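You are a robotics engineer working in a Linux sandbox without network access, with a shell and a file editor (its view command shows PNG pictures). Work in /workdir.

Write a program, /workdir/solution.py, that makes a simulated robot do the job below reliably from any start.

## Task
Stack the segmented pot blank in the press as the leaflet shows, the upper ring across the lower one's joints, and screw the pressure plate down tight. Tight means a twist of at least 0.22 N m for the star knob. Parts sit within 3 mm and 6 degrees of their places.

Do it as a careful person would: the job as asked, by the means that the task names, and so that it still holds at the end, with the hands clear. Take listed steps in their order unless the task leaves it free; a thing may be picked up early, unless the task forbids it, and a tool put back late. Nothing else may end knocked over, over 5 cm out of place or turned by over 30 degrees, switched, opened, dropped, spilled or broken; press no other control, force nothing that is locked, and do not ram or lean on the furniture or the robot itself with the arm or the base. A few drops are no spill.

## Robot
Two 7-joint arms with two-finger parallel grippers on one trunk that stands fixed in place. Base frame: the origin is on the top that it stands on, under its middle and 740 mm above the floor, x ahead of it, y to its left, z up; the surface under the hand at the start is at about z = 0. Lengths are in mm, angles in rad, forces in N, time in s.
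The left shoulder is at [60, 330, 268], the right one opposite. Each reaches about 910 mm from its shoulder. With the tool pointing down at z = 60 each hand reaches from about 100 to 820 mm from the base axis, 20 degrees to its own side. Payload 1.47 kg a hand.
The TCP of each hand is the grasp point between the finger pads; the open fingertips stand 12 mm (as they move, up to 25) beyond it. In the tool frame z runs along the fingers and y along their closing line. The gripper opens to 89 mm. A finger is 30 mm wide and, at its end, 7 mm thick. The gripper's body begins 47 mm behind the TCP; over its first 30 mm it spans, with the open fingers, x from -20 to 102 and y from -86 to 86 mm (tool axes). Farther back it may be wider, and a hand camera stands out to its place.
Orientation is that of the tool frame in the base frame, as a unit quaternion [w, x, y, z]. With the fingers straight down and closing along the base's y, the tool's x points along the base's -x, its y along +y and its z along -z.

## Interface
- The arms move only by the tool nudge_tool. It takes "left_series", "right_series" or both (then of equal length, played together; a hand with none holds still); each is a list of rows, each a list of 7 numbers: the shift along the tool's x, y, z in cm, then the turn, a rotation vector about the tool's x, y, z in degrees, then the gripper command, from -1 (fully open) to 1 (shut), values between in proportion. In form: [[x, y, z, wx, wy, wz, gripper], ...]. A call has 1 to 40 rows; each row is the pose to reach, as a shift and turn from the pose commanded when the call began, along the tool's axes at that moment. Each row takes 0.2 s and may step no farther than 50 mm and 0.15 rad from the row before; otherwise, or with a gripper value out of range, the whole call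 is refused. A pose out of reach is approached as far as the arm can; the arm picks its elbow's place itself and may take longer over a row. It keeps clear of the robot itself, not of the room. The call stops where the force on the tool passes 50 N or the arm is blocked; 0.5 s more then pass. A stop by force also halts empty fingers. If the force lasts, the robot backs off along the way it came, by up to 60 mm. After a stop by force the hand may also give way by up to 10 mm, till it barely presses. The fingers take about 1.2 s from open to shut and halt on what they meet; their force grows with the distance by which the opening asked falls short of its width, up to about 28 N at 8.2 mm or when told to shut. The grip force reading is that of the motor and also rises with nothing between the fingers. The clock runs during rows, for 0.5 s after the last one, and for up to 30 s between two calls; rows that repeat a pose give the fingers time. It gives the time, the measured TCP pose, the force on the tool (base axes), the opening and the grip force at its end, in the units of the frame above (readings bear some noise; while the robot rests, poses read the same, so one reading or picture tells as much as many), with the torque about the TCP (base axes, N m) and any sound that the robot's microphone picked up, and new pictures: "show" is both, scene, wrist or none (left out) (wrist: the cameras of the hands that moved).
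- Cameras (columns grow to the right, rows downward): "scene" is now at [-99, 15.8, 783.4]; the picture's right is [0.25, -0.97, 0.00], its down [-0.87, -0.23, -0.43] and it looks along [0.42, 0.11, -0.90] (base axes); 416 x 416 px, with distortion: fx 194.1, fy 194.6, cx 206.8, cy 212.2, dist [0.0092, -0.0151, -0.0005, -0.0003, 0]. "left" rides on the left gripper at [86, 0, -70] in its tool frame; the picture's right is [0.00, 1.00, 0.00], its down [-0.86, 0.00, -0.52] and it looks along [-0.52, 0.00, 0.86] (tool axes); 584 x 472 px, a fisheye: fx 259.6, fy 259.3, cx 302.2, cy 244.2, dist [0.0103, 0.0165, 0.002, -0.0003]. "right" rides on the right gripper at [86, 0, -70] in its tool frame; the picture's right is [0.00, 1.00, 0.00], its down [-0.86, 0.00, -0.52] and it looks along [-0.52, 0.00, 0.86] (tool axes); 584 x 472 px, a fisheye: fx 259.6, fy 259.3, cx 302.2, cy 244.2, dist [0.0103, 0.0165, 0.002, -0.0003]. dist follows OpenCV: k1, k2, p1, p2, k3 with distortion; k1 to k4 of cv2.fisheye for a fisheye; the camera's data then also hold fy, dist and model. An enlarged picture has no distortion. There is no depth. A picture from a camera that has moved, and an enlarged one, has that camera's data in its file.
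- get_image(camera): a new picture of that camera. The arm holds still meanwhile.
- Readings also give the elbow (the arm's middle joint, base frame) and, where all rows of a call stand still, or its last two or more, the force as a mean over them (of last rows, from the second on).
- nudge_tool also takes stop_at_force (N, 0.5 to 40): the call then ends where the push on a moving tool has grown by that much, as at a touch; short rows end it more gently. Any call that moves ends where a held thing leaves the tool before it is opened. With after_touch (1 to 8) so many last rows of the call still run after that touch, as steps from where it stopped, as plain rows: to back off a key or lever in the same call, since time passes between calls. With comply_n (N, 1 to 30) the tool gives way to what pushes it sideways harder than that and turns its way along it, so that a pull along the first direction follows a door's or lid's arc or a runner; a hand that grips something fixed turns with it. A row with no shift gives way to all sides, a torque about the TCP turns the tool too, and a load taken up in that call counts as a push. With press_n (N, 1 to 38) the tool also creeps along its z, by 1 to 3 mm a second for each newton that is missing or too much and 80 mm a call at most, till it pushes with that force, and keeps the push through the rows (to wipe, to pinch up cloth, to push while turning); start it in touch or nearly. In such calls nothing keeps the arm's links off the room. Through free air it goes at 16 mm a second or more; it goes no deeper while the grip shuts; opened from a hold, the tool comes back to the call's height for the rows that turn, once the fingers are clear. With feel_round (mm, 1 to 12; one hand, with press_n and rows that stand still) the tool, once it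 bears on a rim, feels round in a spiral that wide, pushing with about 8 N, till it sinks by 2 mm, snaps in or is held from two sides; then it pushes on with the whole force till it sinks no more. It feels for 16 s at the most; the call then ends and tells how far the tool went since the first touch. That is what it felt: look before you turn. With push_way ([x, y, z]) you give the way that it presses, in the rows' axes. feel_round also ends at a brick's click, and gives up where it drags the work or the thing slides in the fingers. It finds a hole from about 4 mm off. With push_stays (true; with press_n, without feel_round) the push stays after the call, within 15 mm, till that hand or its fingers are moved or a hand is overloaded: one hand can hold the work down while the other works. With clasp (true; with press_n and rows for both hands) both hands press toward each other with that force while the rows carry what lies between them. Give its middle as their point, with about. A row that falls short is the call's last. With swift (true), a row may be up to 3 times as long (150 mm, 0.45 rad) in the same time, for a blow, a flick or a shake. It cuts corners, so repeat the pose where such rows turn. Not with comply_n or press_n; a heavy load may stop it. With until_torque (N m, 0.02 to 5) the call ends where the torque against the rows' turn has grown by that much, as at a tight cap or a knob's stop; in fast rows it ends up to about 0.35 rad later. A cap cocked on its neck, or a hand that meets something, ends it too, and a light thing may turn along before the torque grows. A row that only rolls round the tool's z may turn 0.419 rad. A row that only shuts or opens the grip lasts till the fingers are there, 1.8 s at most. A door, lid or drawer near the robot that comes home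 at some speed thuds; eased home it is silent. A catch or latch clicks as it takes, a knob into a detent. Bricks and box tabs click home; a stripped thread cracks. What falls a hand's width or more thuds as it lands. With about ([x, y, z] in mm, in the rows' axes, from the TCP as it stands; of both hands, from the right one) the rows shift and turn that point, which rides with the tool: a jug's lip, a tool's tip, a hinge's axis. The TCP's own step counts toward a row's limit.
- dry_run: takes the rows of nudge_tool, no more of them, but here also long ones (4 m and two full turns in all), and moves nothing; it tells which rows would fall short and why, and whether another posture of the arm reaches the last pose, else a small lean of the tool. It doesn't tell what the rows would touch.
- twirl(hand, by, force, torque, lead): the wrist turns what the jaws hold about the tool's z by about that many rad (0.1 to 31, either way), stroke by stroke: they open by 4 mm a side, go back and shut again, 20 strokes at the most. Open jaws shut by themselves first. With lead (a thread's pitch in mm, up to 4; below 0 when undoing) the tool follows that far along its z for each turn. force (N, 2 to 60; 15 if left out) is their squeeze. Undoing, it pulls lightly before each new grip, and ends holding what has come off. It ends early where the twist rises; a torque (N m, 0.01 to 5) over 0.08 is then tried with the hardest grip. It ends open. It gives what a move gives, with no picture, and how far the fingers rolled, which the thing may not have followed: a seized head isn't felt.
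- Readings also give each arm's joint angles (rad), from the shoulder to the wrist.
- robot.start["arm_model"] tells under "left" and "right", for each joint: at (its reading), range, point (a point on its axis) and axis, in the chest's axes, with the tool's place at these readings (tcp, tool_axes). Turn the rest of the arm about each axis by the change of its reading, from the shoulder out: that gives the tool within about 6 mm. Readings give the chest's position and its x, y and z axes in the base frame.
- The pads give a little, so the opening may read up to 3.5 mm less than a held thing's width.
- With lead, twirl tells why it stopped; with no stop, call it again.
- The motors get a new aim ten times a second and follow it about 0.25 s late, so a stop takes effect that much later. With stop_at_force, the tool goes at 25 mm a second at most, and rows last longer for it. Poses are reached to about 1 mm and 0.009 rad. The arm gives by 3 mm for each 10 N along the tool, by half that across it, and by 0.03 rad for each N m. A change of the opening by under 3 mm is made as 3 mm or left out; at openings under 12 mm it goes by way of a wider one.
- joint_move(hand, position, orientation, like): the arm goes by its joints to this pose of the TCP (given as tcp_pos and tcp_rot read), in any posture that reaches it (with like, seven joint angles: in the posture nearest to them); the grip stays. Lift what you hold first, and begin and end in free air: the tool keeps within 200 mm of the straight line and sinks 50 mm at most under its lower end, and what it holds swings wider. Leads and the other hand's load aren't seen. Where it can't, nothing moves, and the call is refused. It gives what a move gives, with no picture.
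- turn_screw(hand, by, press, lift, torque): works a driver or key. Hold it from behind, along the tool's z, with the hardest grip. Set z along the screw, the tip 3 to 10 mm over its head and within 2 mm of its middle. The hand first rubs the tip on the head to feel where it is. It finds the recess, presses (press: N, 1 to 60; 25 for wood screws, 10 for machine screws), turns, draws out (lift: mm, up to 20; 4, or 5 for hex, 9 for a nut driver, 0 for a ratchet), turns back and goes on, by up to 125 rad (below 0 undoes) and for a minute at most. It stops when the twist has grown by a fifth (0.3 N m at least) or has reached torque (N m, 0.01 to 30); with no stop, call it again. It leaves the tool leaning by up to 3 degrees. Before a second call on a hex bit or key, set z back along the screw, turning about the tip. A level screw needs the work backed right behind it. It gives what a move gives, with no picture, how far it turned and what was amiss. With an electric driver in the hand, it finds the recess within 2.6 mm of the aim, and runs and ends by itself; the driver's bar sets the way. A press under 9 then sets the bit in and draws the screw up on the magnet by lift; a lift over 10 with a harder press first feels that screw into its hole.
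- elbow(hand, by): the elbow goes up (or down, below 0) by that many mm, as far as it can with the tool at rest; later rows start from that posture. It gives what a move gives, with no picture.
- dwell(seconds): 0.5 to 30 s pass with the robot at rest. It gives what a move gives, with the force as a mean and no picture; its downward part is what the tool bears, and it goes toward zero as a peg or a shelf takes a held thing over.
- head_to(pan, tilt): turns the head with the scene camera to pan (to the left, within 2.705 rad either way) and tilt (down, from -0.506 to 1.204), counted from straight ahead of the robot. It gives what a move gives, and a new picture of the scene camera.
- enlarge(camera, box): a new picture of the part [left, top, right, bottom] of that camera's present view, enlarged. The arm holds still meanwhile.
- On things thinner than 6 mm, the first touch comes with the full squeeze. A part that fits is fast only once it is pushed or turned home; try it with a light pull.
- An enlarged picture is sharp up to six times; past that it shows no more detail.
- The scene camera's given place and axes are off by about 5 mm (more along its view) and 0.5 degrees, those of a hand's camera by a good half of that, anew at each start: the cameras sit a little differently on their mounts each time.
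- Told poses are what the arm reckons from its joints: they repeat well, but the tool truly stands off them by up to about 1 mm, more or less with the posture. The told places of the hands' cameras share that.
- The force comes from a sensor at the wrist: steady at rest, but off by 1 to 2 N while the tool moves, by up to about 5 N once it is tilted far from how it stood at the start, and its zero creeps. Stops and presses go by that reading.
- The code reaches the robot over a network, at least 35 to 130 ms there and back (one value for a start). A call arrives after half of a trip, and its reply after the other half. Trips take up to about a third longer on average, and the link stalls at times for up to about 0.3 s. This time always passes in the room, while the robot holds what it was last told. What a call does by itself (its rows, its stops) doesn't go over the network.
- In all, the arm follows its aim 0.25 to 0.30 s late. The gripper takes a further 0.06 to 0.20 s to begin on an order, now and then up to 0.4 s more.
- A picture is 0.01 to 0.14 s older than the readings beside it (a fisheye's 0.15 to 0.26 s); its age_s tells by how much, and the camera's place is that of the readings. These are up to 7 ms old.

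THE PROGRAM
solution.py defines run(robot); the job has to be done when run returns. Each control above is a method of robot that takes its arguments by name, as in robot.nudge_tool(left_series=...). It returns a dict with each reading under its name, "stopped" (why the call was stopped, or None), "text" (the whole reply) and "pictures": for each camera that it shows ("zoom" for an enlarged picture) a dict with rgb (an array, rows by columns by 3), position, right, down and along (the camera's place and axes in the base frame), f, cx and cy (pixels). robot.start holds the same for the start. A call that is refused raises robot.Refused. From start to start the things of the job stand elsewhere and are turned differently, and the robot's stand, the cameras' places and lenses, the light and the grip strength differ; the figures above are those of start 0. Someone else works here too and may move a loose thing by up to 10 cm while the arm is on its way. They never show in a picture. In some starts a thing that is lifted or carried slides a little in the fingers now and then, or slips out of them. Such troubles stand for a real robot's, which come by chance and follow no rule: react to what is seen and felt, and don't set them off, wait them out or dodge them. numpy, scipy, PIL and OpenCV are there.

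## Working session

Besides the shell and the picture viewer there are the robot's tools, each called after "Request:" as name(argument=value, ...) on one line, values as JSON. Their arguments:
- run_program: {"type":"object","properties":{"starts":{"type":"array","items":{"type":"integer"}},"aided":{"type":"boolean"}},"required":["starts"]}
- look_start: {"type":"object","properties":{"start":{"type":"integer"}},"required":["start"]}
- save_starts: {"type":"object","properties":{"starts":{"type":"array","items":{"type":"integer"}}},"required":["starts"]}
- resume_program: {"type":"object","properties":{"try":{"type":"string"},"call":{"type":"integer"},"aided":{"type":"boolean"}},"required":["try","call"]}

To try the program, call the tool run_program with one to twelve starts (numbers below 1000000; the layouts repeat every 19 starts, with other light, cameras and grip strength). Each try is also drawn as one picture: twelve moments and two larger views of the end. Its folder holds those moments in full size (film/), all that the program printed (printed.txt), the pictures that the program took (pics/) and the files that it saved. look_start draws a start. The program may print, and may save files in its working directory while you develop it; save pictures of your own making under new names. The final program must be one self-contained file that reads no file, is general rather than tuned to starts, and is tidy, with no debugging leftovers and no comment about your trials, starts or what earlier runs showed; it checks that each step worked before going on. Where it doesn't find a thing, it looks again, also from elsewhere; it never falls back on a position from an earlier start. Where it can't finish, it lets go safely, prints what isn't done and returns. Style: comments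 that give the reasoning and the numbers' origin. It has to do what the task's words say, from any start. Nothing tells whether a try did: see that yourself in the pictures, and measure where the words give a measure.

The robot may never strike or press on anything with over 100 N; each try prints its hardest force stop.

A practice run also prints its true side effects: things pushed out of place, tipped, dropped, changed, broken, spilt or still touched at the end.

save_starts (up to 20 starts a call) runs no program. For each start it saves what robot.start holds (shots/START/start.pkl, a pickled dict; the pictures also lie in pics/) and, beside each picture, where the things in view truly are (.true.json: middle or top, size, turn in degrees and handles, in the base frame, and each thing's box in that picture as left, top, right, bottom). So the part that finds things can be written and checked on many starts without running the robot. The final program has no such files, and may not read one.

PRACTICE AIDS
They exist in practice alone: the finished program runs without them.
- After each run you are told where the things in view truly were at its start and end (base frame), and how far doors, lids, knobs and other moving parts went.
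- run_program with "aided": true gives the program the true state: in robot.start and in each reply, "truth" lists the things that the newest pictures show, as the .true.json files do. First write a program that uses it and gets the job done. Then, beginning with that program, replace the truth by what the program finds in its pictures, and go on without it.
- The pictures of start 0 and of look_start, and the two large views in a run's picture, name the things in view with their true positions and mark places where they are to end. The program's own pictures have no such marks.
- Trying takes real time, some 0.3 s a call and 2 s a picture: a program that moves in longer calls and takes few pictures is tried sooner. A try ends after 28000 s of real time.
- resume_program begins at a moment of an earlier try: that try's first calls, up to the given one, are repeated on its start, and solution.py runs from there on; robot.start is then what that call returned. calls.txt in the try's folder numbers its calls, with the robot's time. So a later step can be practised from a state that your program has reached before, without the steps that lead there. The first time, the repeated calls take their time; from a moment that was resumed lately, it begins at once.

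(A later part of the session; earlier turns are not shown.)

```bash
cd /workdir && cat src/20_vision.py
```

```text
# ------------------------------------------------------------------------------------------------
# Seeing
# ------------------------------------------------------------------------------------------------
# A colour is told by three logs of ratios to the green bench's, which takes out the camera's cast
# and the light: red over green, blue over green, and green alone. Shade moves the last one most,
# so it counts less.
COLOURS = {"walnut": (0.41, -0.04, -0.2), "maple": (0.32, -0.16, 0.7), "padauk": (0.87, -0.06, -0.25),
           "plate": (0.38, -0.26, 0.4), "knob": (0.19, 0.1, -0.4)}
BENCH_COLOUR, PAPER_COLOUR, BOARD_COLOUR = (0.0, 0.0, 0.0), (0.2, 0.05, 0.7), (0.4, -0.2, 0.3)
SHADE = np.array([0.04, -0.1, -0.8])        # a side face is that much darker and, having no sheen, warmer than a top
LOOKS_LIKE = {"plate": ("plate", "maple", "board")}     # when it lies aslant, no colour tells it from these
COLOUR_WEIGHTS = np.array([1.0, 1.0, 0.3])
LEVEL_SPREADS = (5, 5, 1e-3, 1e-5, 1e-5, 0.1)       # for fit_edges: a thing that lies flat at a known height
SEARCH_STEPS = np.array([1.2, 1.2, 1.2, 0.035, 0.035, 0.035])
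FIELD_OF_VIEW = 1.0         # the fisheye's picture fades out this far off its axis


def project(lens, frame, points):
    """Pixels of points for a camera at this frame, by the lens data that come with a picture."""
    local = (np.asarray(points, float) - frame[:3, 3]) @ frame[:3, :3]
    flat = local[..., :2]
    if lens.get("model") == "fisheye":
        off_axis = norm(flat) + 1e-9
        angle = np.arctan2(off_axis, local[..., 2])
        flat = flat * (angle * np.polyval([*lens["dist"][::-1], 1], angle ** 2) / off_axis)[..., None]
    else:
        flat = flat / np.maximum(local[..., 2:], 1.0)
    return flat * [lens["f"], lens.get("fy", lens["f"])] + [lens["cx"], lens["cy"]]


def hand_solids(tcp, opening):
    """What of the hand stands in its camera's view, with 1.5 mm to spare."""
    tip = tip_length(opening) + 1.5
    inner = opening / 2 - 1.5
    finger = Prism(np.array([[inner, -60], [inner + 35, -60], [inner + 10, tip], [inner, tip]]), -16.5, 16.5, SIDEWAYS)
    body = Prism(rectangle(-20, 36, -70, 70), -130, -45)
    return [solid.moved(tcp) for solid in (finger, finger.moved(level_pose(0, 0, 0, np.pi)), body)]


class View:
    """A picture from a hand's camera, with where that camera truly was."""

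    def __init__(self, picture, mount, hand):
        axes = Rotation.from_matrix(np.c_[picture["right"], picture["down"], picture["along"]]).as_matrix()
        self.lens, self.told, self.mount, self.hand = picture, pose(picture["position"], axes), mount, hand
        self.smooth = cv2.GaussianBlur(picture["rgb"].astype(np.float32), (0, 0), 1.0)
        self.roots = np.sqrt(self.smooth)       # has about the same grain in the dark as in the light

    @property
    def frame(self):
        return self.told @ self.mount

    @property
    def eye(self):
        return self.frame[:3, 3]

    def pixels(self, points):
        return project(self.lens, self.frame, points)

    def sample(self, image, points):
        pixels = self.pixels(points).astype(np.float32)
        flat = pixels.reshape(len(pixels), -1, 2)
        values = cv2.remap(image, flat[..., 0], flat[..., 1], cv2.INTER_LINEAR, borderMode=cv2.BORDER_REPLICATE)
        return values.reshape(pixels.shape[:-1] + image.shape[2:])

    def point_at(self, pixel, z):
        """Where the line of sight through a fisheye's pixel meets that height."""
        lens = self.lens
        flat = (pixel - [lens["cx"], lens["cy"]]) / [lens["f"], lens["fy"]]
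        angle = norm(flat)
        for _ in range(4):
            angle = norm(flat) / np.polyval([*lens["dist"][::-1], 1], min(angle, 1.5) ** 2)
        ray = self.frame[:3, :3] @ np.r_[unit(flat) * np.sin(angle), np.cos(angle)]
        return self.eye + ray * (z - self.eye[2]) / min(ray[2], -1e-3)

    def shows(self, points, solids=()):
        pixels, size = self.pixels(points), self.smooth.shape[1::-1]
        shown = ((pixels > 3) & (pixels < np.subtract(size, 4))).all(1)
        shown &= unit(points - self.eye) @ self.frame[:3, 2] > np.cos(FIELD_OF_VIEW)
        for solid in [*self.hand, *solids]:
            shown &= ~solid.hides(self.eye, points, BEVEL + 0.1)
        return shown

    @cached_property
    def colours(self):
        """The picture as ratios to the bench, which is the least red of all that is lit."""
        red, green, blue = np.moveaxis(np.log(self.smooth + 4), 2, 0)
        logs = np.dstack([red - green, blue - green, green])
        lit = logs[green > np.log(30)]
        return logs - np.median(lit[lit[:, 0] < np.percentile(lit[:, 0], 6) + 0.1], axis=0)

    def cover(self, solids, margin):
        """A mask of the pixels that the solids take up, widened by that many pixels."""
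        mask = np.zeros(self.smooth.shape[:2], np.uint8)
        for solid in solids:
            corners = solid.corners()
            between = np.linspace(corners, np.roll(corners, 1, axis=0), 8).reshape(-1, 3)   # lines bend in a fisheye
            if (unit(between - self.eye) @ self.frame[:3, 2]).min() > -0.3:
                hull = cv2.convexHull(np.round(self.pixels(between)).astype(np.int32))
                cv2.fillConvexPoly(mask, hull, 1)
                cv2.polylines(mask, [hull], True, 1, 2 * margin + 1)
        return mask > 0

    def edges_in_sight(self, shape, frame, solids):
        return shape.edges[self.shows(apply(frame, shape.edges[:, :3]), [*shape.at(frame), *solids])]

    def contrasts(self, edges, frames):
        """For each of many frames of a shape, the step in colour across each of these edges."""
        points = apply_each(frames, edges[:, :3])
        sights, directions = points - self.eye, edges[:, 3:] @ np.swapaxes(frames[:, :3, :3], 1, 2)
        half = unit(np.cross(sights, directions)) * norm(sights)[..., None] / self.lens["f"]
        return norm(self.sample(self.roots, points + half) - self.sample(self.roots, points - half))

    def edge_planes(self, points, directions, reach):
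        """Looks for an edge within reach across each point; gives its plane of sight and contrast."""
        across = unit(np.cross(points - self.eye, directions))
        pixel = norm(points - self.eye) / self.lens["f"]            # in mm, at each point
        reach = np.maximum(reach, 2 * pixel)
        steps = np.linspace(-1, 1, 2 * int(np.clip((reach / pixel).max() * 1.5, 4, 30)) + 1)
        offsets = reach[:, None] * steps
        line = points[:, None] + offsets[..., None] * across[:, None]
        half = (across * pixel[:, None])[:, None]
        jumps = sum(self.sample(self.roots, place + half) - self.sample(self.roots, place - half)
                    for place in (line + 0.8 * i * directions[:, None] for i in (-1, 0, 1))) / 3
        jumps = norm(jumps)
        best = np.clip((jumps * np.exp(-0.5 * steps ** 2)).argmax(1), 1, len(steps) - 2)
        rows = np.arange(len(points))
        before, peak, after = (jumps[rows, best + i] for i in (-1, 0, 1))
        between = np.clip(0.5 * (before - after) / np.minimum(before - 2 * peak + after, -1e-6), -1, 1)
        found = points + (offsets[rows, best] + between * reach * (steps[1] - steps[0]))[:, None] * across
        return unit(np.cross(found - self.eye, directions)), np.where(peak >= np.maximum(before, after), peak, 0.0)


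def fit_edges(views, shape, guess, spreads, reaches, solids=(), mount_spreads=(1e-6,) * 6):
    """Moves a shape until its edges lie on those in the pictures.

    The spreads tell how far the guess may be off, along and about its own axes; with those of the
    mount, the camera's seat on the hand is fitted too. The edges are looked for within each of the
    reaches in turn. Gives the frame, and the share of the edges in sight that were found in place.
    """
    frame, moved, share = guess, np.zeros(12), 0.0
    stiffness = np.diag(1 / np.r_[spreads, mount_spreads] ** 2)
    for reach in reaches:
        sights, in_sight = [], 0
        for view in views:
            edges = view.edges_in_sight(shape, frame, solids)
            in_sight += len(edges)
            if len(edges):
                normals, contrast = view.edge_planes(apply(frame, edges[:, :3]), edges[:, 3:] @ frame[:3, :3].T, reach)
                clear = contrast > 0.2          # a few times the grain
                sights.append((view, edges[clear, :3], normals[clear] @ view.frame[:3, :3]))
        if sum(len(points) for _, points, _ in sights) < 12:
            return frame, 0.0
        for _ in range(5):
            errors, rates = [], []
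            for view, points, normals in sights:
                to_camera = inverse(view.frame) @ frame
                seen, own_normals = apply(to_camera, points), normals @ to_camera[:3, :3]
                errors.append((seen * normals).sum(1))
                rates.append(np.c_[own_normals, np.cross(points, own_normals), -normals, np.cross(normals, seen)])
            errors, rates = np.concatenate(errors), np.vstack(rates)
            # Wrong edges count less and less; neighbouring points err alike, hence the 1 mm each.
            weighed = rates.T / (1 + (errors / (0.3 * reach)) ** 2)
            step = -np.linalg.solve(weighed @ rates + stiffness, weighed @ errors + stiffness @ moved)
            moved += step
            frame = frame @ pose(step[:3], turn(step[3:6]))
            for view in views:
                view.mount = view.mount @ pose(step[6:9], turn(step[9:]))
        share = (np.abs(errors) < 0.8).sum() / in_sight
    return frame, share


def edge_scorer(views, shape, guess, solids):
    """A function that rates frames near the guess by the contrast along their edges; None if too few show."""
    sights = [(view, view.edges_in_sight(shape, guess, solids)) for view in views]
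    sights = [(view, edges) for view, edges in sights if len(edges)]
    if sum(len(edges) for _, edges in sights) < 12:
        return None
    return lambda frames: np.sqrt(np.hstack([view.contrasts(edges, frames) for view, edges in sights])).mean(1)


def locate(views, shape, guess, spreads, solids=()):
    """Finds a shape within three spreads of a guess; gives its frame and how clearly it shows.

    Among other wood an edge is easily taken for its neighbour, so whole frames are compared, 1.2 mm
    apart at a segment's end. The clarity is how many times more contrast the best one's edges have
    than the usual one's: about 1.2 by chance, 2 for a thing among other wood, 3 on the bench.
    """
    counts = (3 * np.array(spreads) / SEARCH_STEPS).astype(int)
    moves = np.array(list(product(*(range(-count, count + 1) for count in counts)))) * SEARCH_STEPS
    frames, by_edges = guess @ poses(moves), edge_scorer(views, shape, guess, solids)
    if by_edges is None:
        return guess, 0.0
    scores = by_edges(frames)
    scores /= np.median(scores)
    best = np.argmax(scores - 0.03 * ((moves / spreads) ** 2).sum(1))
    return fit_edges(views, shape, frames[best], np.minimum(spreads, SEARCH_STEPS), (2, 1.5), solids)[0], scores[best]


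def blobs(mask):
    """The outlines, in pixels, of the mask's patches that are about convex."""
    mask = cv2.morphologyEx(mask.astype(np.uint8), cv2.MORPH_OPEN, np.ones((3, 3), np.uint8))
    for contour in cv2.findContours(mask, cv2.RETR_EXTERNAL, cv2.CHAIN_APPROX_SIMPLE)[0]:
        if cv2.contourArea(contour) > max(40, 0.7 * cv2.contourArea(cv2.convexHull(contour))):
            yield contour[:, 0].astype(float)


def match_outline(view, outline, shape, floor=0.0):
    """The frame at which a shape best makes that outline, and the misfit in mm.

    Two convex outlines are compared by how far they reach in each direction. A shift and an even
    swelling, which blur makes, are taken out of the difference; the rest is the misfit.
    """
    ways = circle(1.0, 24)
    basis = np.c_[ways, np.ones(len(ways))]
    spans = (outline @ ways.T).max(0) + 0.5
    centre = np.linalg.lstsq(basis, spans, rcond=None)[0][:2]
    half_height = shape.solids[0].top / 2
    middle = view.point_at(centre, floor + half_height)
    pixel = norm(middle - view.eye) / view.lens["f"]
    corners = np.vstack([solid.corners() for solid in shape.solids if solid.top < ROD_TOP])
    frames = np.array([level_pose(*middle[:2], floor, yaw) @ rest
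                       for rest in shape.rests for yaw in np.arange(0, shape.period, np.radians(3))])
    differences = spans - (view.pixels(apply_each(frames, corners)) @ ways.T).max(1)
    fits = differences @ np.linalg.pinv(basis).T
    fits[:, 2] = np.clip(fits[:, 2], -0.5, 1.5)
    misfits = np.sqrt(((differences - fits @ basis.T) ** 2).mean(1)) * pixel
    misfits *= np.where(frames[:, 2, 2] > 0.9, 1.0, 1.3)        # lying flat is much the likeliest
    best = misfits.argmin()
    return shifted(frames[best], view.point_at(centre + fits[best, :2], middle[2]) - middle), misfits[best]


def is_wood(colours):
    red, blue, _ = np.moveaxis(colours, -1, 0)
    return (red > 0.2) & (blue < 0.4 * red - 0.08)      # warm: white and grey things have more blue


def is_bench(colours):
    return np.abs(colours[..., 0]) < 0.1


def colour_name(colour, names):
    return min(names, key=lambda name: norm((colour - COLOURS[name]) * COLOUR_WEIGHTS))


def top_colour(view, part, solids=()):
    """The colour where the middle of a part's upper face should be; None if that is out of sight."""
    x, y = np.meshgrid(np.linspace(-16, 16, 9), (-5, 0, 5))
    points = part.middle + np.outer(x, part.frame[:3, 0]) + np.outer(y, np.cross(UP, part.frame[:3, 0]))
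    points += part.shape.middle
    points = points[view.shows(points, solids)]
    return np.median(view.sample(view.colours, points), axis=0) if len(points) > 8 else None


def find_parts(view, hidden):
    """The loose parts that a whole fisheye picture shows on the bench, outside the hidden solids."""
    red, blue, green = np.moveaxis(view.colours, 2, 0)
    free = ~view.cover(hidden, 1)
    wood, bright = is_wood(view.colours), green > 0.2
    grey = red + blue + 0.25 * np.clip(-green, 0, 0.6) > 0.2
    # Parts that touch make one patch, so each colour is tried by itself as well. Glare bleaches
    # maple and lightens the knob, so wider masks follow the narrow ones.
    tries = [(wood, PLATE), (wood & bright, PLATE), (wood, SEGMENT), (wood & (red > 0.6), SEGMENT),
             (wood & (red < 0.6) & ~bright, SEGMENT), (wood & bright, SEGMENT), (red > 0.15, SEGMENT),
             (grey & ~wood & (green < -0.05), KNOB), (grey & ~wood & (green < 0.4), KNOB)]
    parts = []
    for mask, shape in tries:
        for outline in blobs(mask & free):
            frame, misfit = match_outline(view, outline, shape)
            pixel = norm(frame[:3, 3] - view.eye) / view.lens["f"]
            corners = shape.solids[0].moved(frame).corners()
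            coarse = pixel > 3 or unit(view.eye - frame[:3, 3])[2] < 0.35       # far off, or seen at under 20 degrees
            if coarse or misfit > 1.3 + 0.7 * pixel or view.shows(corners).mean() < 0.75:
                continue
            name = "plate" if shape is PLATE else "knob"
            if shape is SEGMENT:
                colour = top_colour(view, Part(WOODS[0], frame))
                name = None if colour is None or colour[1] > 0.05 else colour_name(colour, WOODS)     # not white
            part = Part(name, frame, misfit + pixel)
            if name and not any(part.overlaps(other) for other in parts):
                parts.append(part)
    return parts


def colour_votes(views, name, alike, solids, points):
    """How far the pictures agree that each point lies in a part of this name, from -2 to 1.

    What the known things that look alike account for, or the solids hide, counts neither way. Shade
    is deep between things, so brightness counts little.
    """
    shades = {key: colour + np.outer((0, 0.5, 1) if key in WOODS else 0, SHADE) for key, colour in COLOURS.items()}
    shades["board"] = [BOARD_COLOUR]
    own = np.vstack([shades.pop(key) for key in LOOKS_LIKE.get(name, [name])])
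    others = np.vstack([*shades.values(), BENCH_COLOUR, PAPER_COLOUR])
    votes = []
    for view in views:
        to_own, to_others = (np.min([norm((view.colours - colour) * [1, 1, 0.15]) for colour in colours], axis=0)
                             for colours in (own, others))
        lead = np.clip((to_others - to_own) / 0.05, -1, 1).astype(np.float32)
        votes.append(view.sample(np.where(view.cover(alike, 2), np.minimum(lead, 0), lead), points))
    votes = np.array(votes)
    near = gaussian_filter(votes.max(0), 3) > -0.97         # elsewhere the costly tests would change nothing
    votes[:, near] *= [view.shows(points[near], solids) for view in views]
    votes[:, near] -= np.min([solid.distance(points[near]) for solid in solids], axis=0) < -1
    return votes.mean(0)


def anneal(rate, frames, shape, steps, random, tilts=True):
    """Scatters copies of the frames by each step in turn, and keeps those that rate best, the best first."""
    for step in steps:
        moves = poses(random.normal(size=(1000, 6)) * step * SEARCH_STEPS * [1, 1, 1, 2 * tilts, tilts, 1])
        frames = frames[random.integers(len(frames), size=1000)] @ pose(shape.middle) @ moves @ pose(-shape.middle)
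        frames = frames[np.argsort(-rate(frames))[:25]]
    return frames


def find_stray(views, name, alike, solids, centre, reach):
    """A part that lies anyhow within reach of the centre, from pictures of several sides; or None.

    Its bulk has to fill the room where the pictures agree on its colour, its edges to lie on edges,
    and it has to rest on something. The two ratings add up to 2 or more for a part, to 1.4 for
    walnut that lies on walnut, and to under 1 for shadows and labels.
    """
    shape, random, cell = shape_of(name), np.random.default_rng(0), 3.0
    grid = np.moveaxis(np.mgrid[-reach:reach:cell, -reach:reach:cell, :ROD_TOP + 5:cell], 0, -1) + centre
    votes = colour_votes(views, name, alike, solids, grid)
    seeds = grid.reshape(-1, 3)[np.argsort(-gaussian_filter(votes, 2.5, mode="constant", cval=-1).ravel())[:600]]
    bulk = shape.middle + np.vstack([share * (shape.edges[::step, :3] - shape.middle)
                                     for share, step in ((0.92, 2), (0.5, 6))])

    def by_colour(frames):
        cells = (apply_each(frames, bulk) - grid[0, 0, 0]) / cell
        return map_coordinates(votes, np.moveaxis(cells, 2, 0), order=1, cval=-2).mean(1)

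    def by_all(frames):
        # Pictures from above tell height least well, but things come to rest low.
        return by_colour(frames) + by_edges(frames) - 0.01 * (frames[:, 2, 3] + frames[:, 2, :3] @ shape.middle)

    found, bearers = [], [solid for solid in solids if solid.corners()[:, 2].max() <= ROD_TOP]      # not the leaflet
    # Colour tells little of how the knob is tilted, so some tries begin level, either way up.
    for tilts, roll in [(False, 0), (False, np.pi)] * 2 + [(True, 0)] * 10:
        frames = poses(np.c_[random.choice(seeds, 1000), random.normal(size=(1000, 3)) * [2 * tilts, 2 * tilts, 2]])
        frames = frames @ pose(axes=turn([roll, 0, 0])) @ pose(-shape.middle)
        frames = anneal(by_colour, frames, shape, (1, 4, 3, 2.5, 2), random, tilts)
        for steps in ((2.5, 2, 1.5), (1.2, 0.8, 0.5, 0.3)):
            by_edges = edge_scorer(views, shape, frames[0], solids) or (lambda frames: np.zeros(len(frames)))
            frames = anneal(by_all, frames, shape, steps, random)
        colour, edges, total = (rate(frames[:1])[0] for rate in (by_colour, by_edges, by_all))
        outline = apply(frames[0], shape.edges[:, :3])
        gap = abs(min(outline[:, 2].min(), *(solid.distance(outline).min() for solid in bearers)))
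        debug("    stray?", colour, edges, total, frames[0], gap)
        if colour > 0 and colour + edges > 1.2 and gap < 5:
            found.append((total - 0.02 * gap, Part(name, frames[0], studied=True)))
    if not found:
        return None
    part = max(found, key=lambda entry: entry[0])[1]
    if shape is SEGMENT and part.frame[2, 2] < 0:           # its two faces are alike
        part.frame = turned_about(part.middle, np.pi * part.frame[:3, 1], part.frame)
    if not part.stray:
        part.frame = level_pose(*part.middle[:2], 0, azimuth(part.frame[:3, 0]))
    return part


def find_pattern(views, region, z, is_thing, regions, yaws):
    """Where on a level plane a thing meets the bench as a pattern says, and how well (up to 1).

    The pattern is a function of x and y in the thing's frame that gives the region that has to
    show the thing and the region that has to show the bench.
    """
    cell = 3.0
    xs, ys = np.arange(*region[:2], cell), np.arange(*region[2:], cell)
    points = np.dstack([*np.meshgrid(xs, ys), np.full((len(ys), len(xs)), z)])
    votes = np.zeros(points.shape[:2])
    for view in views:
        colours = view.sample(view.colours, points)
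        near = unit(view.eye - points)[..., 2] > 0.5        # flat sights are coarse and often blocked
        votes += (1.0 * is_thing(colours) - is_bench(colours)) * near * view.shows(
            points.reshape(-1, 3)).reshape(votes.shape)
    x, y = np.meshgrid(np.arange(-45, 46) * cell, np.arange(-85, 86) * cell)
    found = []
    for yaw in np.radians(yaws):
        thing, bench = regions(x * np.cos(yaw) + y * np.sin(yaw), y * np.cos(yaw) - x * np.sin(yaw))
        kernel = (1.0 * thing - bench) / (thing.sum() + bench.sum())
        scores = cv2.filter2D(np.clip(votes, -1, 1), -1, kernel, borderType=cv2.BORDER_CONSTANT)
        found.append((level_pose(*points.reshape(-1, 3)[scores.argmax(), :2], 0, yaw), scores.max()))
    return max(found, key=lambda entry: entry[1])


def find_press(views):
    """The press's frame: the board by its outline, then its quarter turn by the labels' colours."""
    def rim(x, y):
        out = np.maximum(np.abs(x), np.abs(y)) - BOARD_HALF
        return (out < 0) & (out > -15), (out > 0) & (out < 15)

    frame, score = find_pattern(views, (50, 700, -750, 750), BOARD_TOP, is_wood, rim, np.arange(-45, 45, 3))
    if score < 0.4:
        return None
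    corners = PRESS.solids[0].moved(frame).corners()
    view = max(views, key=lambda view: view.shows(corners).mean() - norm(view.eye - frame[:3, 3]) / 1000)
    frame = fit_edges([view], PRESS, frame, LEVEL_SPREADS, (8, 5))[0]
    spots = np.array([[apply(level_pose(0, 0, BOARD_TOP, i * np.pi / 3), (RING_RADIUS + x, y, 0))
                       for x in (-4, 4) for y in (-12, -4, 4, 12)] for i in range(6)])
    turns = [frame @ level_pose(0, 0, 0, quarter * np.pi / 2) for quarter in range(4)]
    misfits = [norm((np.median(view.sample(view.colours, apply(turned, spots)), axis=1)
                     - [COLOURS[wood] for wood in WOODS * 2]) * COLOUR_WEIGHTS).mean() for turned in turns]
    return turns[np.argmin(misfits)] if min(misfits) < 0.25 else None


def find_leaflet(views, press):
    """The leaflet's frame, by the line behind the press where the green bench turns into paper."""
    def is_paper(colours):
        return (colours > (0.1, -0.04, 0.0)).all(-1)

    def foot(x, y):
        margin = (x > 0) & (x < 8)          # the blank strip under the drawings
        beside = np.abs(y) - LEAFLET_HALF
        return margin & (beside < 0), (x < 0) & (x > -8) & (beside < 0) | margin & (beside > 0) & (beside < 40)

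    x, y = press[:2, 3]
    frame, score = find_pattern(views, (x + 90, x + 340, y - 450, y + 450), 0, is_paper, foot, np.arange(-10, 11))
    return frame if score > 0.5 else None


def find_wall(views, leaflet):
    """The x up to which there is no wall: as far back as the leaflet stands or the bench shows."""
    x, y = np.meshgrid(np.arange(0, 300, 3.0) + LEAFLET_DEPTH, np.arange(-600, 600, 10.0))
    points = leaflet[:3, 3] + np.c_[x.ravel(), y.ravel(), np.zeros(x.size)]
    bench = np.any([is_bench(view.sample(view.colours, points)) & view.shows(points) for view in views], axis=0)
    return leaflet[0, 3] + x[0, np.argmin(bench.reshape(x.shape).sum(0) > 15)]      # 15 points are 150 mm
```

```bash
cd /workdir && cat src/30_arm.py src/40_motion.py
```

```text
# ------------------------------------------------------------------------------------------------
# The arm's kinematics and its bulk
# ------------------------------------------------------------------------------------------------
# Balls that cover the links, read off pictures of the arm: the link's number, the middle (from the
# shoulder, with all joints at zero and the arm upright) and the radius. The left arm is the
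# mirror image.
LINK_BALLS = np.array([
    (0, 0, 0, -262, 62), (0, -65, 0, -240, 35), (0, 0, 0, -215, 48), (0, 0, 0, -175, 48),
    (0, 0, 0, -135, 48), (0, 0, 0, -95, 48), (0, 0, 0, -55, 48),
    (1, 0, 0, 0, 50), (1, 0, 45, 0, 48),
    (2, 0, 92, 0, 46), (2, 0, 88, 55, 44), (2, 0, 68, 110, 48), (2, 0, 15, 150, 52),
    (3, 0, 0, 205, 45), (3, 20, 0, 255, 48), (3, 52, -10, 293, 48),
    (4, 52, -72, 293, 44), (4, 25, -68, 345, 42), (4, 0, -38, 400, 44), (4, -25, 0, 450, 42),
    (5, -25, 0, 500, 38), (5, -25, 0, 545, 36), (5, -25, 0, 590, 36), (5, -25, 0, 635, 40),
    (6, -25, 30, 635, 38), (6, -65, 25, 640, 40), (6, -101, 0, 640, 44), (6, -101, 0, 690, 42)], float)

# The same for the gripper, in the tool frame: its body, the camera with its shroud, and one
# finger with its linkage, whose y counts from the pad's face.
BODY_BALLS = np.array([
    (0, 0, -140, 42), (0, 14, -105, 39), (0, -14, -105, 39), (0, 30, -70, 23), (0, -30, -70, 23),
    (30, 25, -72, 25), (30, -25, -72, 25), (55, 0, -85, 34), (82, 0, -80, 24)], float)
FINGER_BALLS = np.array([
    (11, 4, 20, 5), (-11, 4, 20, 5), (0, 5, 19, 6), (0, 7, 5, 9), (0, 8, -15, 12), (0, 25, -33, 11),
    (0, 42, -45, 10)], float)


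def tip_length(opening):
    """How far the fingertips stand beyond the TCP: they swing on an arc, from 25 mm to 12 mm."""
    return 25 - 13 * ((opening - 14) / 75) ** 2


def hand_balls(opening):
    finger = FINGER_BALLS + [0, opening / 2, 0, 0] + np.outer(FINGER_BALLS[:, 2] > -20, [0, 0, tip_length(opening) - 25, 0])
    return np.vstack([BODY_BALLS, finger, finger * [1, -1, 1, 1]])


def ball_gaps(a, a_radii, b, b_radii):
    """The least gap between two sets of balls, for each of many postures."""
    squares = (a ** 2).sum(-1)[..., :, None] + (b ** 2).sum(-1)[..., None, :] - 2 * a @ np.swapaxes(b, -1, -2)
    return (np.sqrt(np.maximum(squares, 0.0)) - a_radii[:, None] - b_radii).min((-1, -2))


class Kinematics:
    """One arm's chain, worked out for many postures (rows of seven joint angles) at once."""

    def __init__(self, start, hand):
        model = start["arm_model"][hand]
        chest = pose(start["chest position"], np.array(start["chest axes"]).T)
        self.limits = np.array(model["range"])
        self.points = apply(chest, model["point"])
        self.axes = unit(np.array(model["axis"]) @ chest[:3, :3].T)
        self.shoulder = self.points[0].copy()
        self.sense = np.sign(self.axes[0, 2])       # the left arm's roll joints count the other way
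        # Refer everything to the posture with all joints at zero.
        to_zero = self.links(-np.array([model["at"]]))[0]
        self.tool = to_zero[7] @ chest @ pose(model["tcp"], Rotation.from_matrix(
            np.array(model["tool_axes"]).T).as_matrix())
        self.points = np.array([apply(link, point) for link, point in zip(to_zero, self.points)])
        self.axes = np.array([link[:3, :3] @ axis for link, axis in zip(to_zero, self.axes)])

    def links(self, postures):
        frames = np.tile(np.eye(4), (len(postures), 8, 1, 1))
        for i, (point, axis) in enumerate(zip(self.points, self.axes)):
            cross = np.cross(np.eye(3), axis)
            angles = postures[:, i, None, None]
            step = frames[:, i + 1]
            step[:, :3, :3] += np.sin(angles) * cross + (1 - np.cos(angles)) * (cross @ cross)
            step[:, :3, 3] = point - step[:, :3, :3] @ point
            frames[:, i + 1] = frames[:, i] @ step
        return frames

    def tool_poses(self, postures):
        return self.links(postures)[:, 7] @ self.tool

    def solve(self, goals, postures, rounds=30):
        """Damped least squares from the given postures; also tells which of them got there."""
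        postures = np.array(postures, float)
        goals = np.broadcast_to(goals, (len(postures), 4, 4))
        for _ in range(rounds):
            links = self.links(postures)
            tools = links[:, 7] @ self.tool
            axes = np.einsum("nijk,ik->nij", links[:, :7, :3, :3], self.axes)
            points = np.einsum("nijk,ik->nij", links[:, :7, :3, :3], self.points) + links[:, :7, :3, 3]
            twist = Rotation.from_matrix(goals[:, :3, :3] @ np.swapaxes(tools[:, :3, :3], 1, 2)).as_rotvec()
            errors = np.c_[(goals[:, :3, 3] - tools[:, :3, 3]) / 300, twist]    # 300 mm weigh as 1 rad
            if np.abs(errors).max() < 1e-4:
                break
            rates = np.concatenate([np.cross(axes, tools[:, None, :3, 3] - points) / 300, axes], axis=2)
            square = np.swapaxes(rates, 1, 2) @ rates + 1e-3 * np.eye(6)
            steps = (rates @ np.linalg.solve(square, errors[..., None]))[..., 0]
            postures += steps * np.minimum(1, 0.5 / (np.abs(steps).max(1, keepdims=True) + 1e-9))
            postures[:, ::2] = wrap(postures[:, ::2])
        return postures, (np.abs(errors).max(1) < 1e-3) & (self.slack(postures) > 0)

    def slack(self, postures):
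        """How far each posture is from its nearest joint limit."""
        return np.minimum(postures - self.limits[:, 0], self.limits[:, 1] - postures).min(-1)

    def seeds(self, goal):
        """Postures to search from: the elbow up or swung aside, the wrist plain or rolled over."""
        towards = azimuth(goal[:3, 3] - self.shoulder)
        wrist = towards - azimuth(goal[:3, 0])
        seeds = [(towards - swing, tip, swing, 2.0, roll, 0.9, wrist + roll)
                 for swing, tip in ((0, 0.1), (0.6, 0.6), (-0.6, 0.6), (1.2, 0.9), (-1.2, 0.9),
                                    (1.0, -0.6), (-1.0, -0.6))
                 for roll in (0, 1.2, -1.2, 2.5, -2.5)]
        seeds = np.array(seeds)
        seeds[:, ::2] = wrap(self.sense * seeds[:, ::2])
        return seeds

    def balls(self, postures, in_tool):
        """Middles and radii of the links' balls and then of those given in the tool frame."""
        links = self.links(postures)
        numbers = np.r_[LINK_BALLS[:, 0].astype(int), np.full(len(in_tool), 7)]
        middles = np.vstack([LINK_BALLS[:, 1:4] * [1, self.sense, 1] + self.shoulder,
                             apply(self.tool, in_tool[:, :3])])
        frames = links[:, numbers]
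        middles = np.einsum("nbjk,bk->nbj", frames[..., :3, :3], middles) + frames[..., :3, 3]
        return middles, np.r_[LINK_BALLS[:, 4], in_tool[:, 3]], numbers


# The head's mast: its foot, and the bar that leans back from there.
MAST_BALLS = np.array([(0, 0, 0, 45)] + [(15 - 0.265 * z, 0, 55 + z, 27) for z in range(0, 680, 35)], float)


def own_clearance(middles, radii, numbers):
    """The gap between the far end of an arm and its near end, for each posture."""
    gaps = [ball_gaps(middles[:, far], radii[far], middles[:, near], radii[near])
            for far, near in ((numbers >= 5, numbers <= 2), (numbers == 7, (numbers == 3) | (numbers == 4)),
                              (numbers == 4, numbers <= 1))]
    return np.min(gaps, axis=0)


# ------------------------------------------------------------------------------------------------
# Moving an arm
# ------------------------------------------------------------------------------------------------
FULL_OPENING = 88.8
TOUCH = 4.0         # twice what the force reading is off by while the tool moves
NO_LOAD = np.zeros((0, 4))
CAMERA_IN_TOOL = pose((86, 0, -70), np.array([[0, -0.8557, -0.5175], [1, 0, 0], [0, -0.5175, 0.8557]]))

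# Upper arm upright, shoulder housing turned backwards, forearm out to the arm's own side: the
# least in the way of the other arm, with the hand higher than anything on the bench.
PARKED = np.array([-2.5, 0.04, 1.3, 1.65, 0.0, 1.7, 0.0])


def camera_at(place, side, lean):
    """The tool's pose that puts its camera at this place."""
    tool = pose(axes=tool_axes(side, lean))
    return shifted(tool, place - (tool @ CAMERA_IN_TOOL)[:3, 3])


class Arm:
    """One arm: its readings, the pose that it was last told, and its ways to move."""

    def __init__(self, rig, hand):
        self.rig, self.hand = rig, hand
        self.kinematics = Kinematics(rig.robot.start, hand)
        self.read(rig.robot.start)
        self.aim = self.tcp.copy()
        self.asked_opening = FULL_OPENING
        self.load = NO_LOAD                 # balls, in the tool frame, that cover what it holds
        self.mount = np.eye(4)              # where its camera truly sits, from where it is told to
        self.press = None                   # the press as this arm sees it, its own small errors included
        self.parked = False
        self.lens = rig.robot.start["pictures"][hand]
        self.random = np.random.default_rng(0)

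    def read(self, reply):
        w, x, y, z = reply[self.hand + "_tcp_rot"]
        self.tcp = pose(reply[self.hand + "_tcp_pos"], Rotation.from_quat([x, y, z, w]).as_matrix())
        self.posture = np.array(reply[self.hand + "_joint angles"])
        self.opening = reply[self.hand + "_gripper_width"]
        self.force = np.array(reply[self.hand + "_ft_force"])

    @property
    def other(self):
        return self.rig.arms["left" if self.hand == "right" else "right"]

    # Room ---------------------------------------------------------------------------------------
    def clearances(self, postures, in_tool, solids, other_posture, pads=True):
        """For each posture, the gap to the robot itself and the gap to the things in the room."""
        middles, radii, numbers = self.kinematics.balls(postures, in_tool)
        others, other_radii, _ = self.other.kinematics.balls(other_posture[None], hand_balls(FULL_OPENING))
        moving = numbers >= 2
        to_robot = np.minimum(own_clearance(middles, radii, numbers), ball_gaps(
            middles[:, moving], radii[moving],
            np.vstack([others[0], MAST_BALLS[:, :3]]), np.r_[other_radii, MAST_BALLS[:, 3]]))
        counted = np.r_[LINK_BALLS[:, 0] >= 3, pads | (in_tool[:, 2] < -20)]
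        middles, radii = middles[:, counted], radii[counted]
        to_room = middles[..., 2].copy()
        for solid in solids:
            low = middles[..., 2] - radii < solid.corners()[:, 2].max() + 40
            to_room[low] = np.minimum(to_room[low], solid.distance(middles[low]))
        return to_robot, (to_room - radii).min(1)

    def postures_for(self, poses, opening, solids, pads=True):
        """The postures at the first pose from which the tool can go on through the other poses.

        They come as (cost, posture), cheapest first, with the other arm as it will be parked. The
        controller keeps some 20 mm from the robot's body, so the cost rises steeply as the gap
        between the balls shrinks towards that. The pads may be left out where they are meant to
        come close to things.
        """
        kinematics = self.kinematics
        postures = np.vstack([kinematics.seeds(poses[-1]), self.posture])
        costs = np.zeros(len(postures))
        parked = self.other.posture if self.other.parked else PARKED
        for number, goal in enumerate(poses[::-1]):
            solved, reached = kinematics.solve(goal, postures)
            if number:
                reached &= np.abs(solved - postures).max(1) < 1.0
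            postures, costs = solved[reached], costs[reached]
            if not len(postures):
                return []
            to_robot, to_room = self.clearances(postures, hand_balls(opening), solids, parked, pads)
            slack = kinematics.slack(postures)
            costs = np.maximum(costs, 0.25 * np.maximum(0, 45 - to_robot) + 0.1 * np.maximum(0, 25 - to_room)
                               + 20 * np.maximum(0, 0.25 - slack) + 5 * np.maximum(0, 0.7 - postures[:, 3]))
            fine = (to_robot > 8) & (to_room > 6) & (slack > 0.04)
            postures, costs = postures[fine], costs[fine]
            if not len(postures):
                return []
        # Plain postures are best: the elbow up, the wrist not rolled over.
        costs += 0.8 * np.abs(postures[:, 2]) + 0.6 * np.abs(postures[:, 4])
        return [(costs[i], postures[i]) for i in np.argsort(costs)]

    def gaps_now(self, postures):
        in_tool = np.vstack([hand_balls(self.opening), self.load])
        return self.clearances(postures, in_tool, self.rig.solids(), self.other.posture)

    # Long moves, by the joints --------------------------------------------------------------------
    def leg_is_clear(self, start, end, needed):
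        count = int(np.max(np.abs(end - start) * [30, 30, 20, 20, 10, 10, 6])) + 2   # steps of about 20 mm
        gaps = self.gaps_now(np.linspace(start, end, count))
        return all(gap.min() >= least for gap, least in zip(gaps, needed))

    def route(self, goal, direct):
        """Postures to pass through on a clear way to the goal: straight, or by one or two more."""
        start = self.posture
        needed = [min(want, gap.min() - 3) for want, gap in zip((28, 18), self.gaps_now(np.array([start, goal])))]
        if direct and self.leg_is_clear(start, goal, needed):
            return [goal]
        routes = []
        for rise in (50, 100, 160, 250):
            ends = np.array([start, goal, (start + goal) / 2])
            raised, reached = self.kinematics.solve(shifted(self.kinematics.tool_poses(ends), rise * UP), ends)
            routes += [[raised[i] for i in pick] for pick in ([0], [1], [2], [0, 1]) if reached[pick].all()]
        spread = 0.3 + 0.25 * np.abs(goal - start)
        for _ in range(150):
            ends = [start + (goal - start) * self.random.uniform(low, low + 0.5) for low in (0, 0.5)]
            routes.append([end + spread * self.random.normal(size=7) for end in ends][self.random.integers(2):])
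        routes = [route for route in routes if self.kinematics.slack(np.array(route)).min() > 0.1]
        routes.sort(key=lambda route: norm(np.diff([start, *route, goal], axis=0) * [3, 3, 2, 2, 1, 1, 0.3]).sum()
                    + 0.5 * len(route))
        for route in routes if direct else routes[self.random.integers(1, 6):]:
            stops = [start, *route, goal]
            if all(self.leg_is_clear(a, b, needed) for a, b in zip(stops, stops[1:])):
                return stops[1:]
        raise Unreachable(f"the {self.hand} arm finds no clear way")

    def joint_leg(self, posture, halvings=4):
        """One leg, in halves if the tool would stray too far for joint_move or the leg is refused."""
        path = self.kinematics.tool_poses(np.linspace(self.posture, posture, 12))
        places = path[:, :3, 3]
        strays = norm(places - np.linspace(places[0], places[-1], 12)).max()
        sinks = min(places[0, 2], places[-1, 2]) - places[:, 2].min()
        if strays < 130 and sinks < 30 or not halvings:
            x, y, z, w = Rotation.from_matrix(path[-1, :3, :3]).as_quat().tolist()
            try:
                reply = self.rig.call("joint_move", hand=self.hand, position=places[-1].tolist(),
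                                      orientation=[w, x, y, z], like=posture.tolist())
            except self.rig.robot.Refused as refusal:
                if not halvings or np.abs(posture - self.posture).max() < 0.4:
                    raise Unreachable(f"the {self.hand} arm may not go there ({refusal})") from refusal
            else:
                self.aim = self.tcp.copy() if reply["stopped"] else path[-1]
                if reply["stopped"]:
                    raise Trouble(f"the {self.hand} arm was stopped on its way ({reply['stopped']})")
                return
        self.joint_leg((self.posture + posture) / 2, halvings - 1)
        self.joint_leg(posture, halvings - 1)

    def follow_route(self, postures):
        """Goes to the first of these postures to which there is a way; each is tried twice."""
        self.parked = False
        for posture, direct in product(postures, (True, False)):
            try:
                for stop in self.route(posture, direct):
                    self.joint_leg(stop)
                return
            except Unreachable as caught:
                trouble = caught
        raise trouble

    def park(self):
        if not self.parked:
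            self.follow_route([PARKED, PARKED])
            self.parked = True
            debug("parked", self.hand, np.round(self.posture, 2).tolist())

    def travel(self, options):
        """Goes to the plainest of some (cost, posture) that is near at hand, the other arm parked."""
        if not options:
            raise Unreachable(f"the {self.hand} arm cannot reach a pose")
        unlike = []
        for _, posture in sorted(options, key=lambda option: option[0] + 0.3 * norm(option[1] - self.posture)):
            if all(norm(posture - other) > 0.6 for other in unlike):
                unlike.append(posture)
        self.other.park()
        self.follow_route(unlike[:3])

    def travel_to(self, goal):
        self.travel(self.postures_for([goal], self.opening, self.rig.solids()))

    # Short moves, along straight lines ------------------------------------------------------------
    def rows(self, goal, step):
        shift = self.aim[:3, :3].T @ (goal[:3, 3] - self.aim[:3, 3])
        twist = turn_between(self.aim[:3, :3], goal[:3, :3])
        count = int(max(norm(shift) / step, norm(twist) / 0.12)) + 1
        grip = 1 - 2 * self.asked_opening / FULL_OPENING
        return [[*(shift * share / 10).tolist(), *np.degrees(twist * share).tolist(), grip]
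                for share in np.linspace(0, 1, min(count, 39) + 1)[1:]]

    def can_move(self, goal):
        reply = self.rig.robot.dry_run(**{self.hand + "_series": self.rows(goal, 30)})
        return "fall short" not in reply["text"]

    def move(self, goal, guard=None, step=30.0, **options):
        """Goes straight to the goal, or to a touch of that many N; tells whether it was stopped."""
        if guard:
            options["stop_at_force"] = guard
        reply = self.rig.call("nudge_tool", show="none", **{self.hand + "_series": self.rows(goal, step)}, **options)
        lost = reply["stopped"] or norm(self.tcp[:3, 3] - goal[:3, 3]) > 4
        # A stop leaves the commanded pose where the tool got to. The commanded axes are known
        # better than they read, unless the stop came in the middle of a turn.
        turned = norm(turn_between(self.tcp[:3, :3], goal[:3, :3])) > 0.02
        self.aim = pose(self.tcp[:3, 3], (self.tcp if turned else goal)[:3, :3]) if lost else goal.copy()
        return bool(lost)

    def shift(self, by, **options):
        return self.move(shifted(self.aim, by), **options)

    def feel(self, goal, step):
        """Goes to the goal unless something is in the way; tells whether something was.

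        A jerk of the arm can pass for a touch, so a touch counts when it comes again at one spot.
        """
        for _ in range(5):
            before = self.tcp[:3, 3]
            if not self.move(goal, guard=TOUCH, step=step):
                return False
            if norm(self.tcp[:3, 3] - before) < 1.5:
                break
        return True

    def settle(self, place, **options):
        """Takes out the joints' dead band (about 0.5 mm at the tool) with small level moves."""
        for _ in range(3):
            error = (place - self.tcp[:3, 3]) * [1, 1, 0]
            if norm(error) < 0.4 or self.shift(0.8 * error, **options):
                break

    def set_opening(self, opening):
        if opening != self.asked_opening:
            self.asked_opening = opening
            self.move(self.aim)

    # Seeing ---------------------------------------------------------------------------------------
    def look(self, points=None):
        """A picture from the hand's camera: all of its view, or enlarged round the given points."""
        self.rig.call("dwell", seconds=0.5)     # a picture is up to 0.26 s old, and the arm follows late
        if points is None:
            picture = self.rig.robot.get_image(camera=self.hand)["pictures"][self.hand]
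        else:
            pixels = project(self.lens, self.tcp @ CAMERA_IN_TOOL, points)
            height, width = self.lens["rgb"].shape[:2]
            low = np.clip(pixels.min(0), 0, [width - 40, height - 40])
            high = np.clip(pixels.max(0), low + 40, [width, height])
            picture = self.rig.robot.enlarge(camera=self.hand, box=[int(v) for v in (*low, *high)])["pictures"]["zoom"]
        return self.view(picture)

    def view(self, picture):
        return View(picture, self.mount, hand_solids(self.tcp, self.opening))
```

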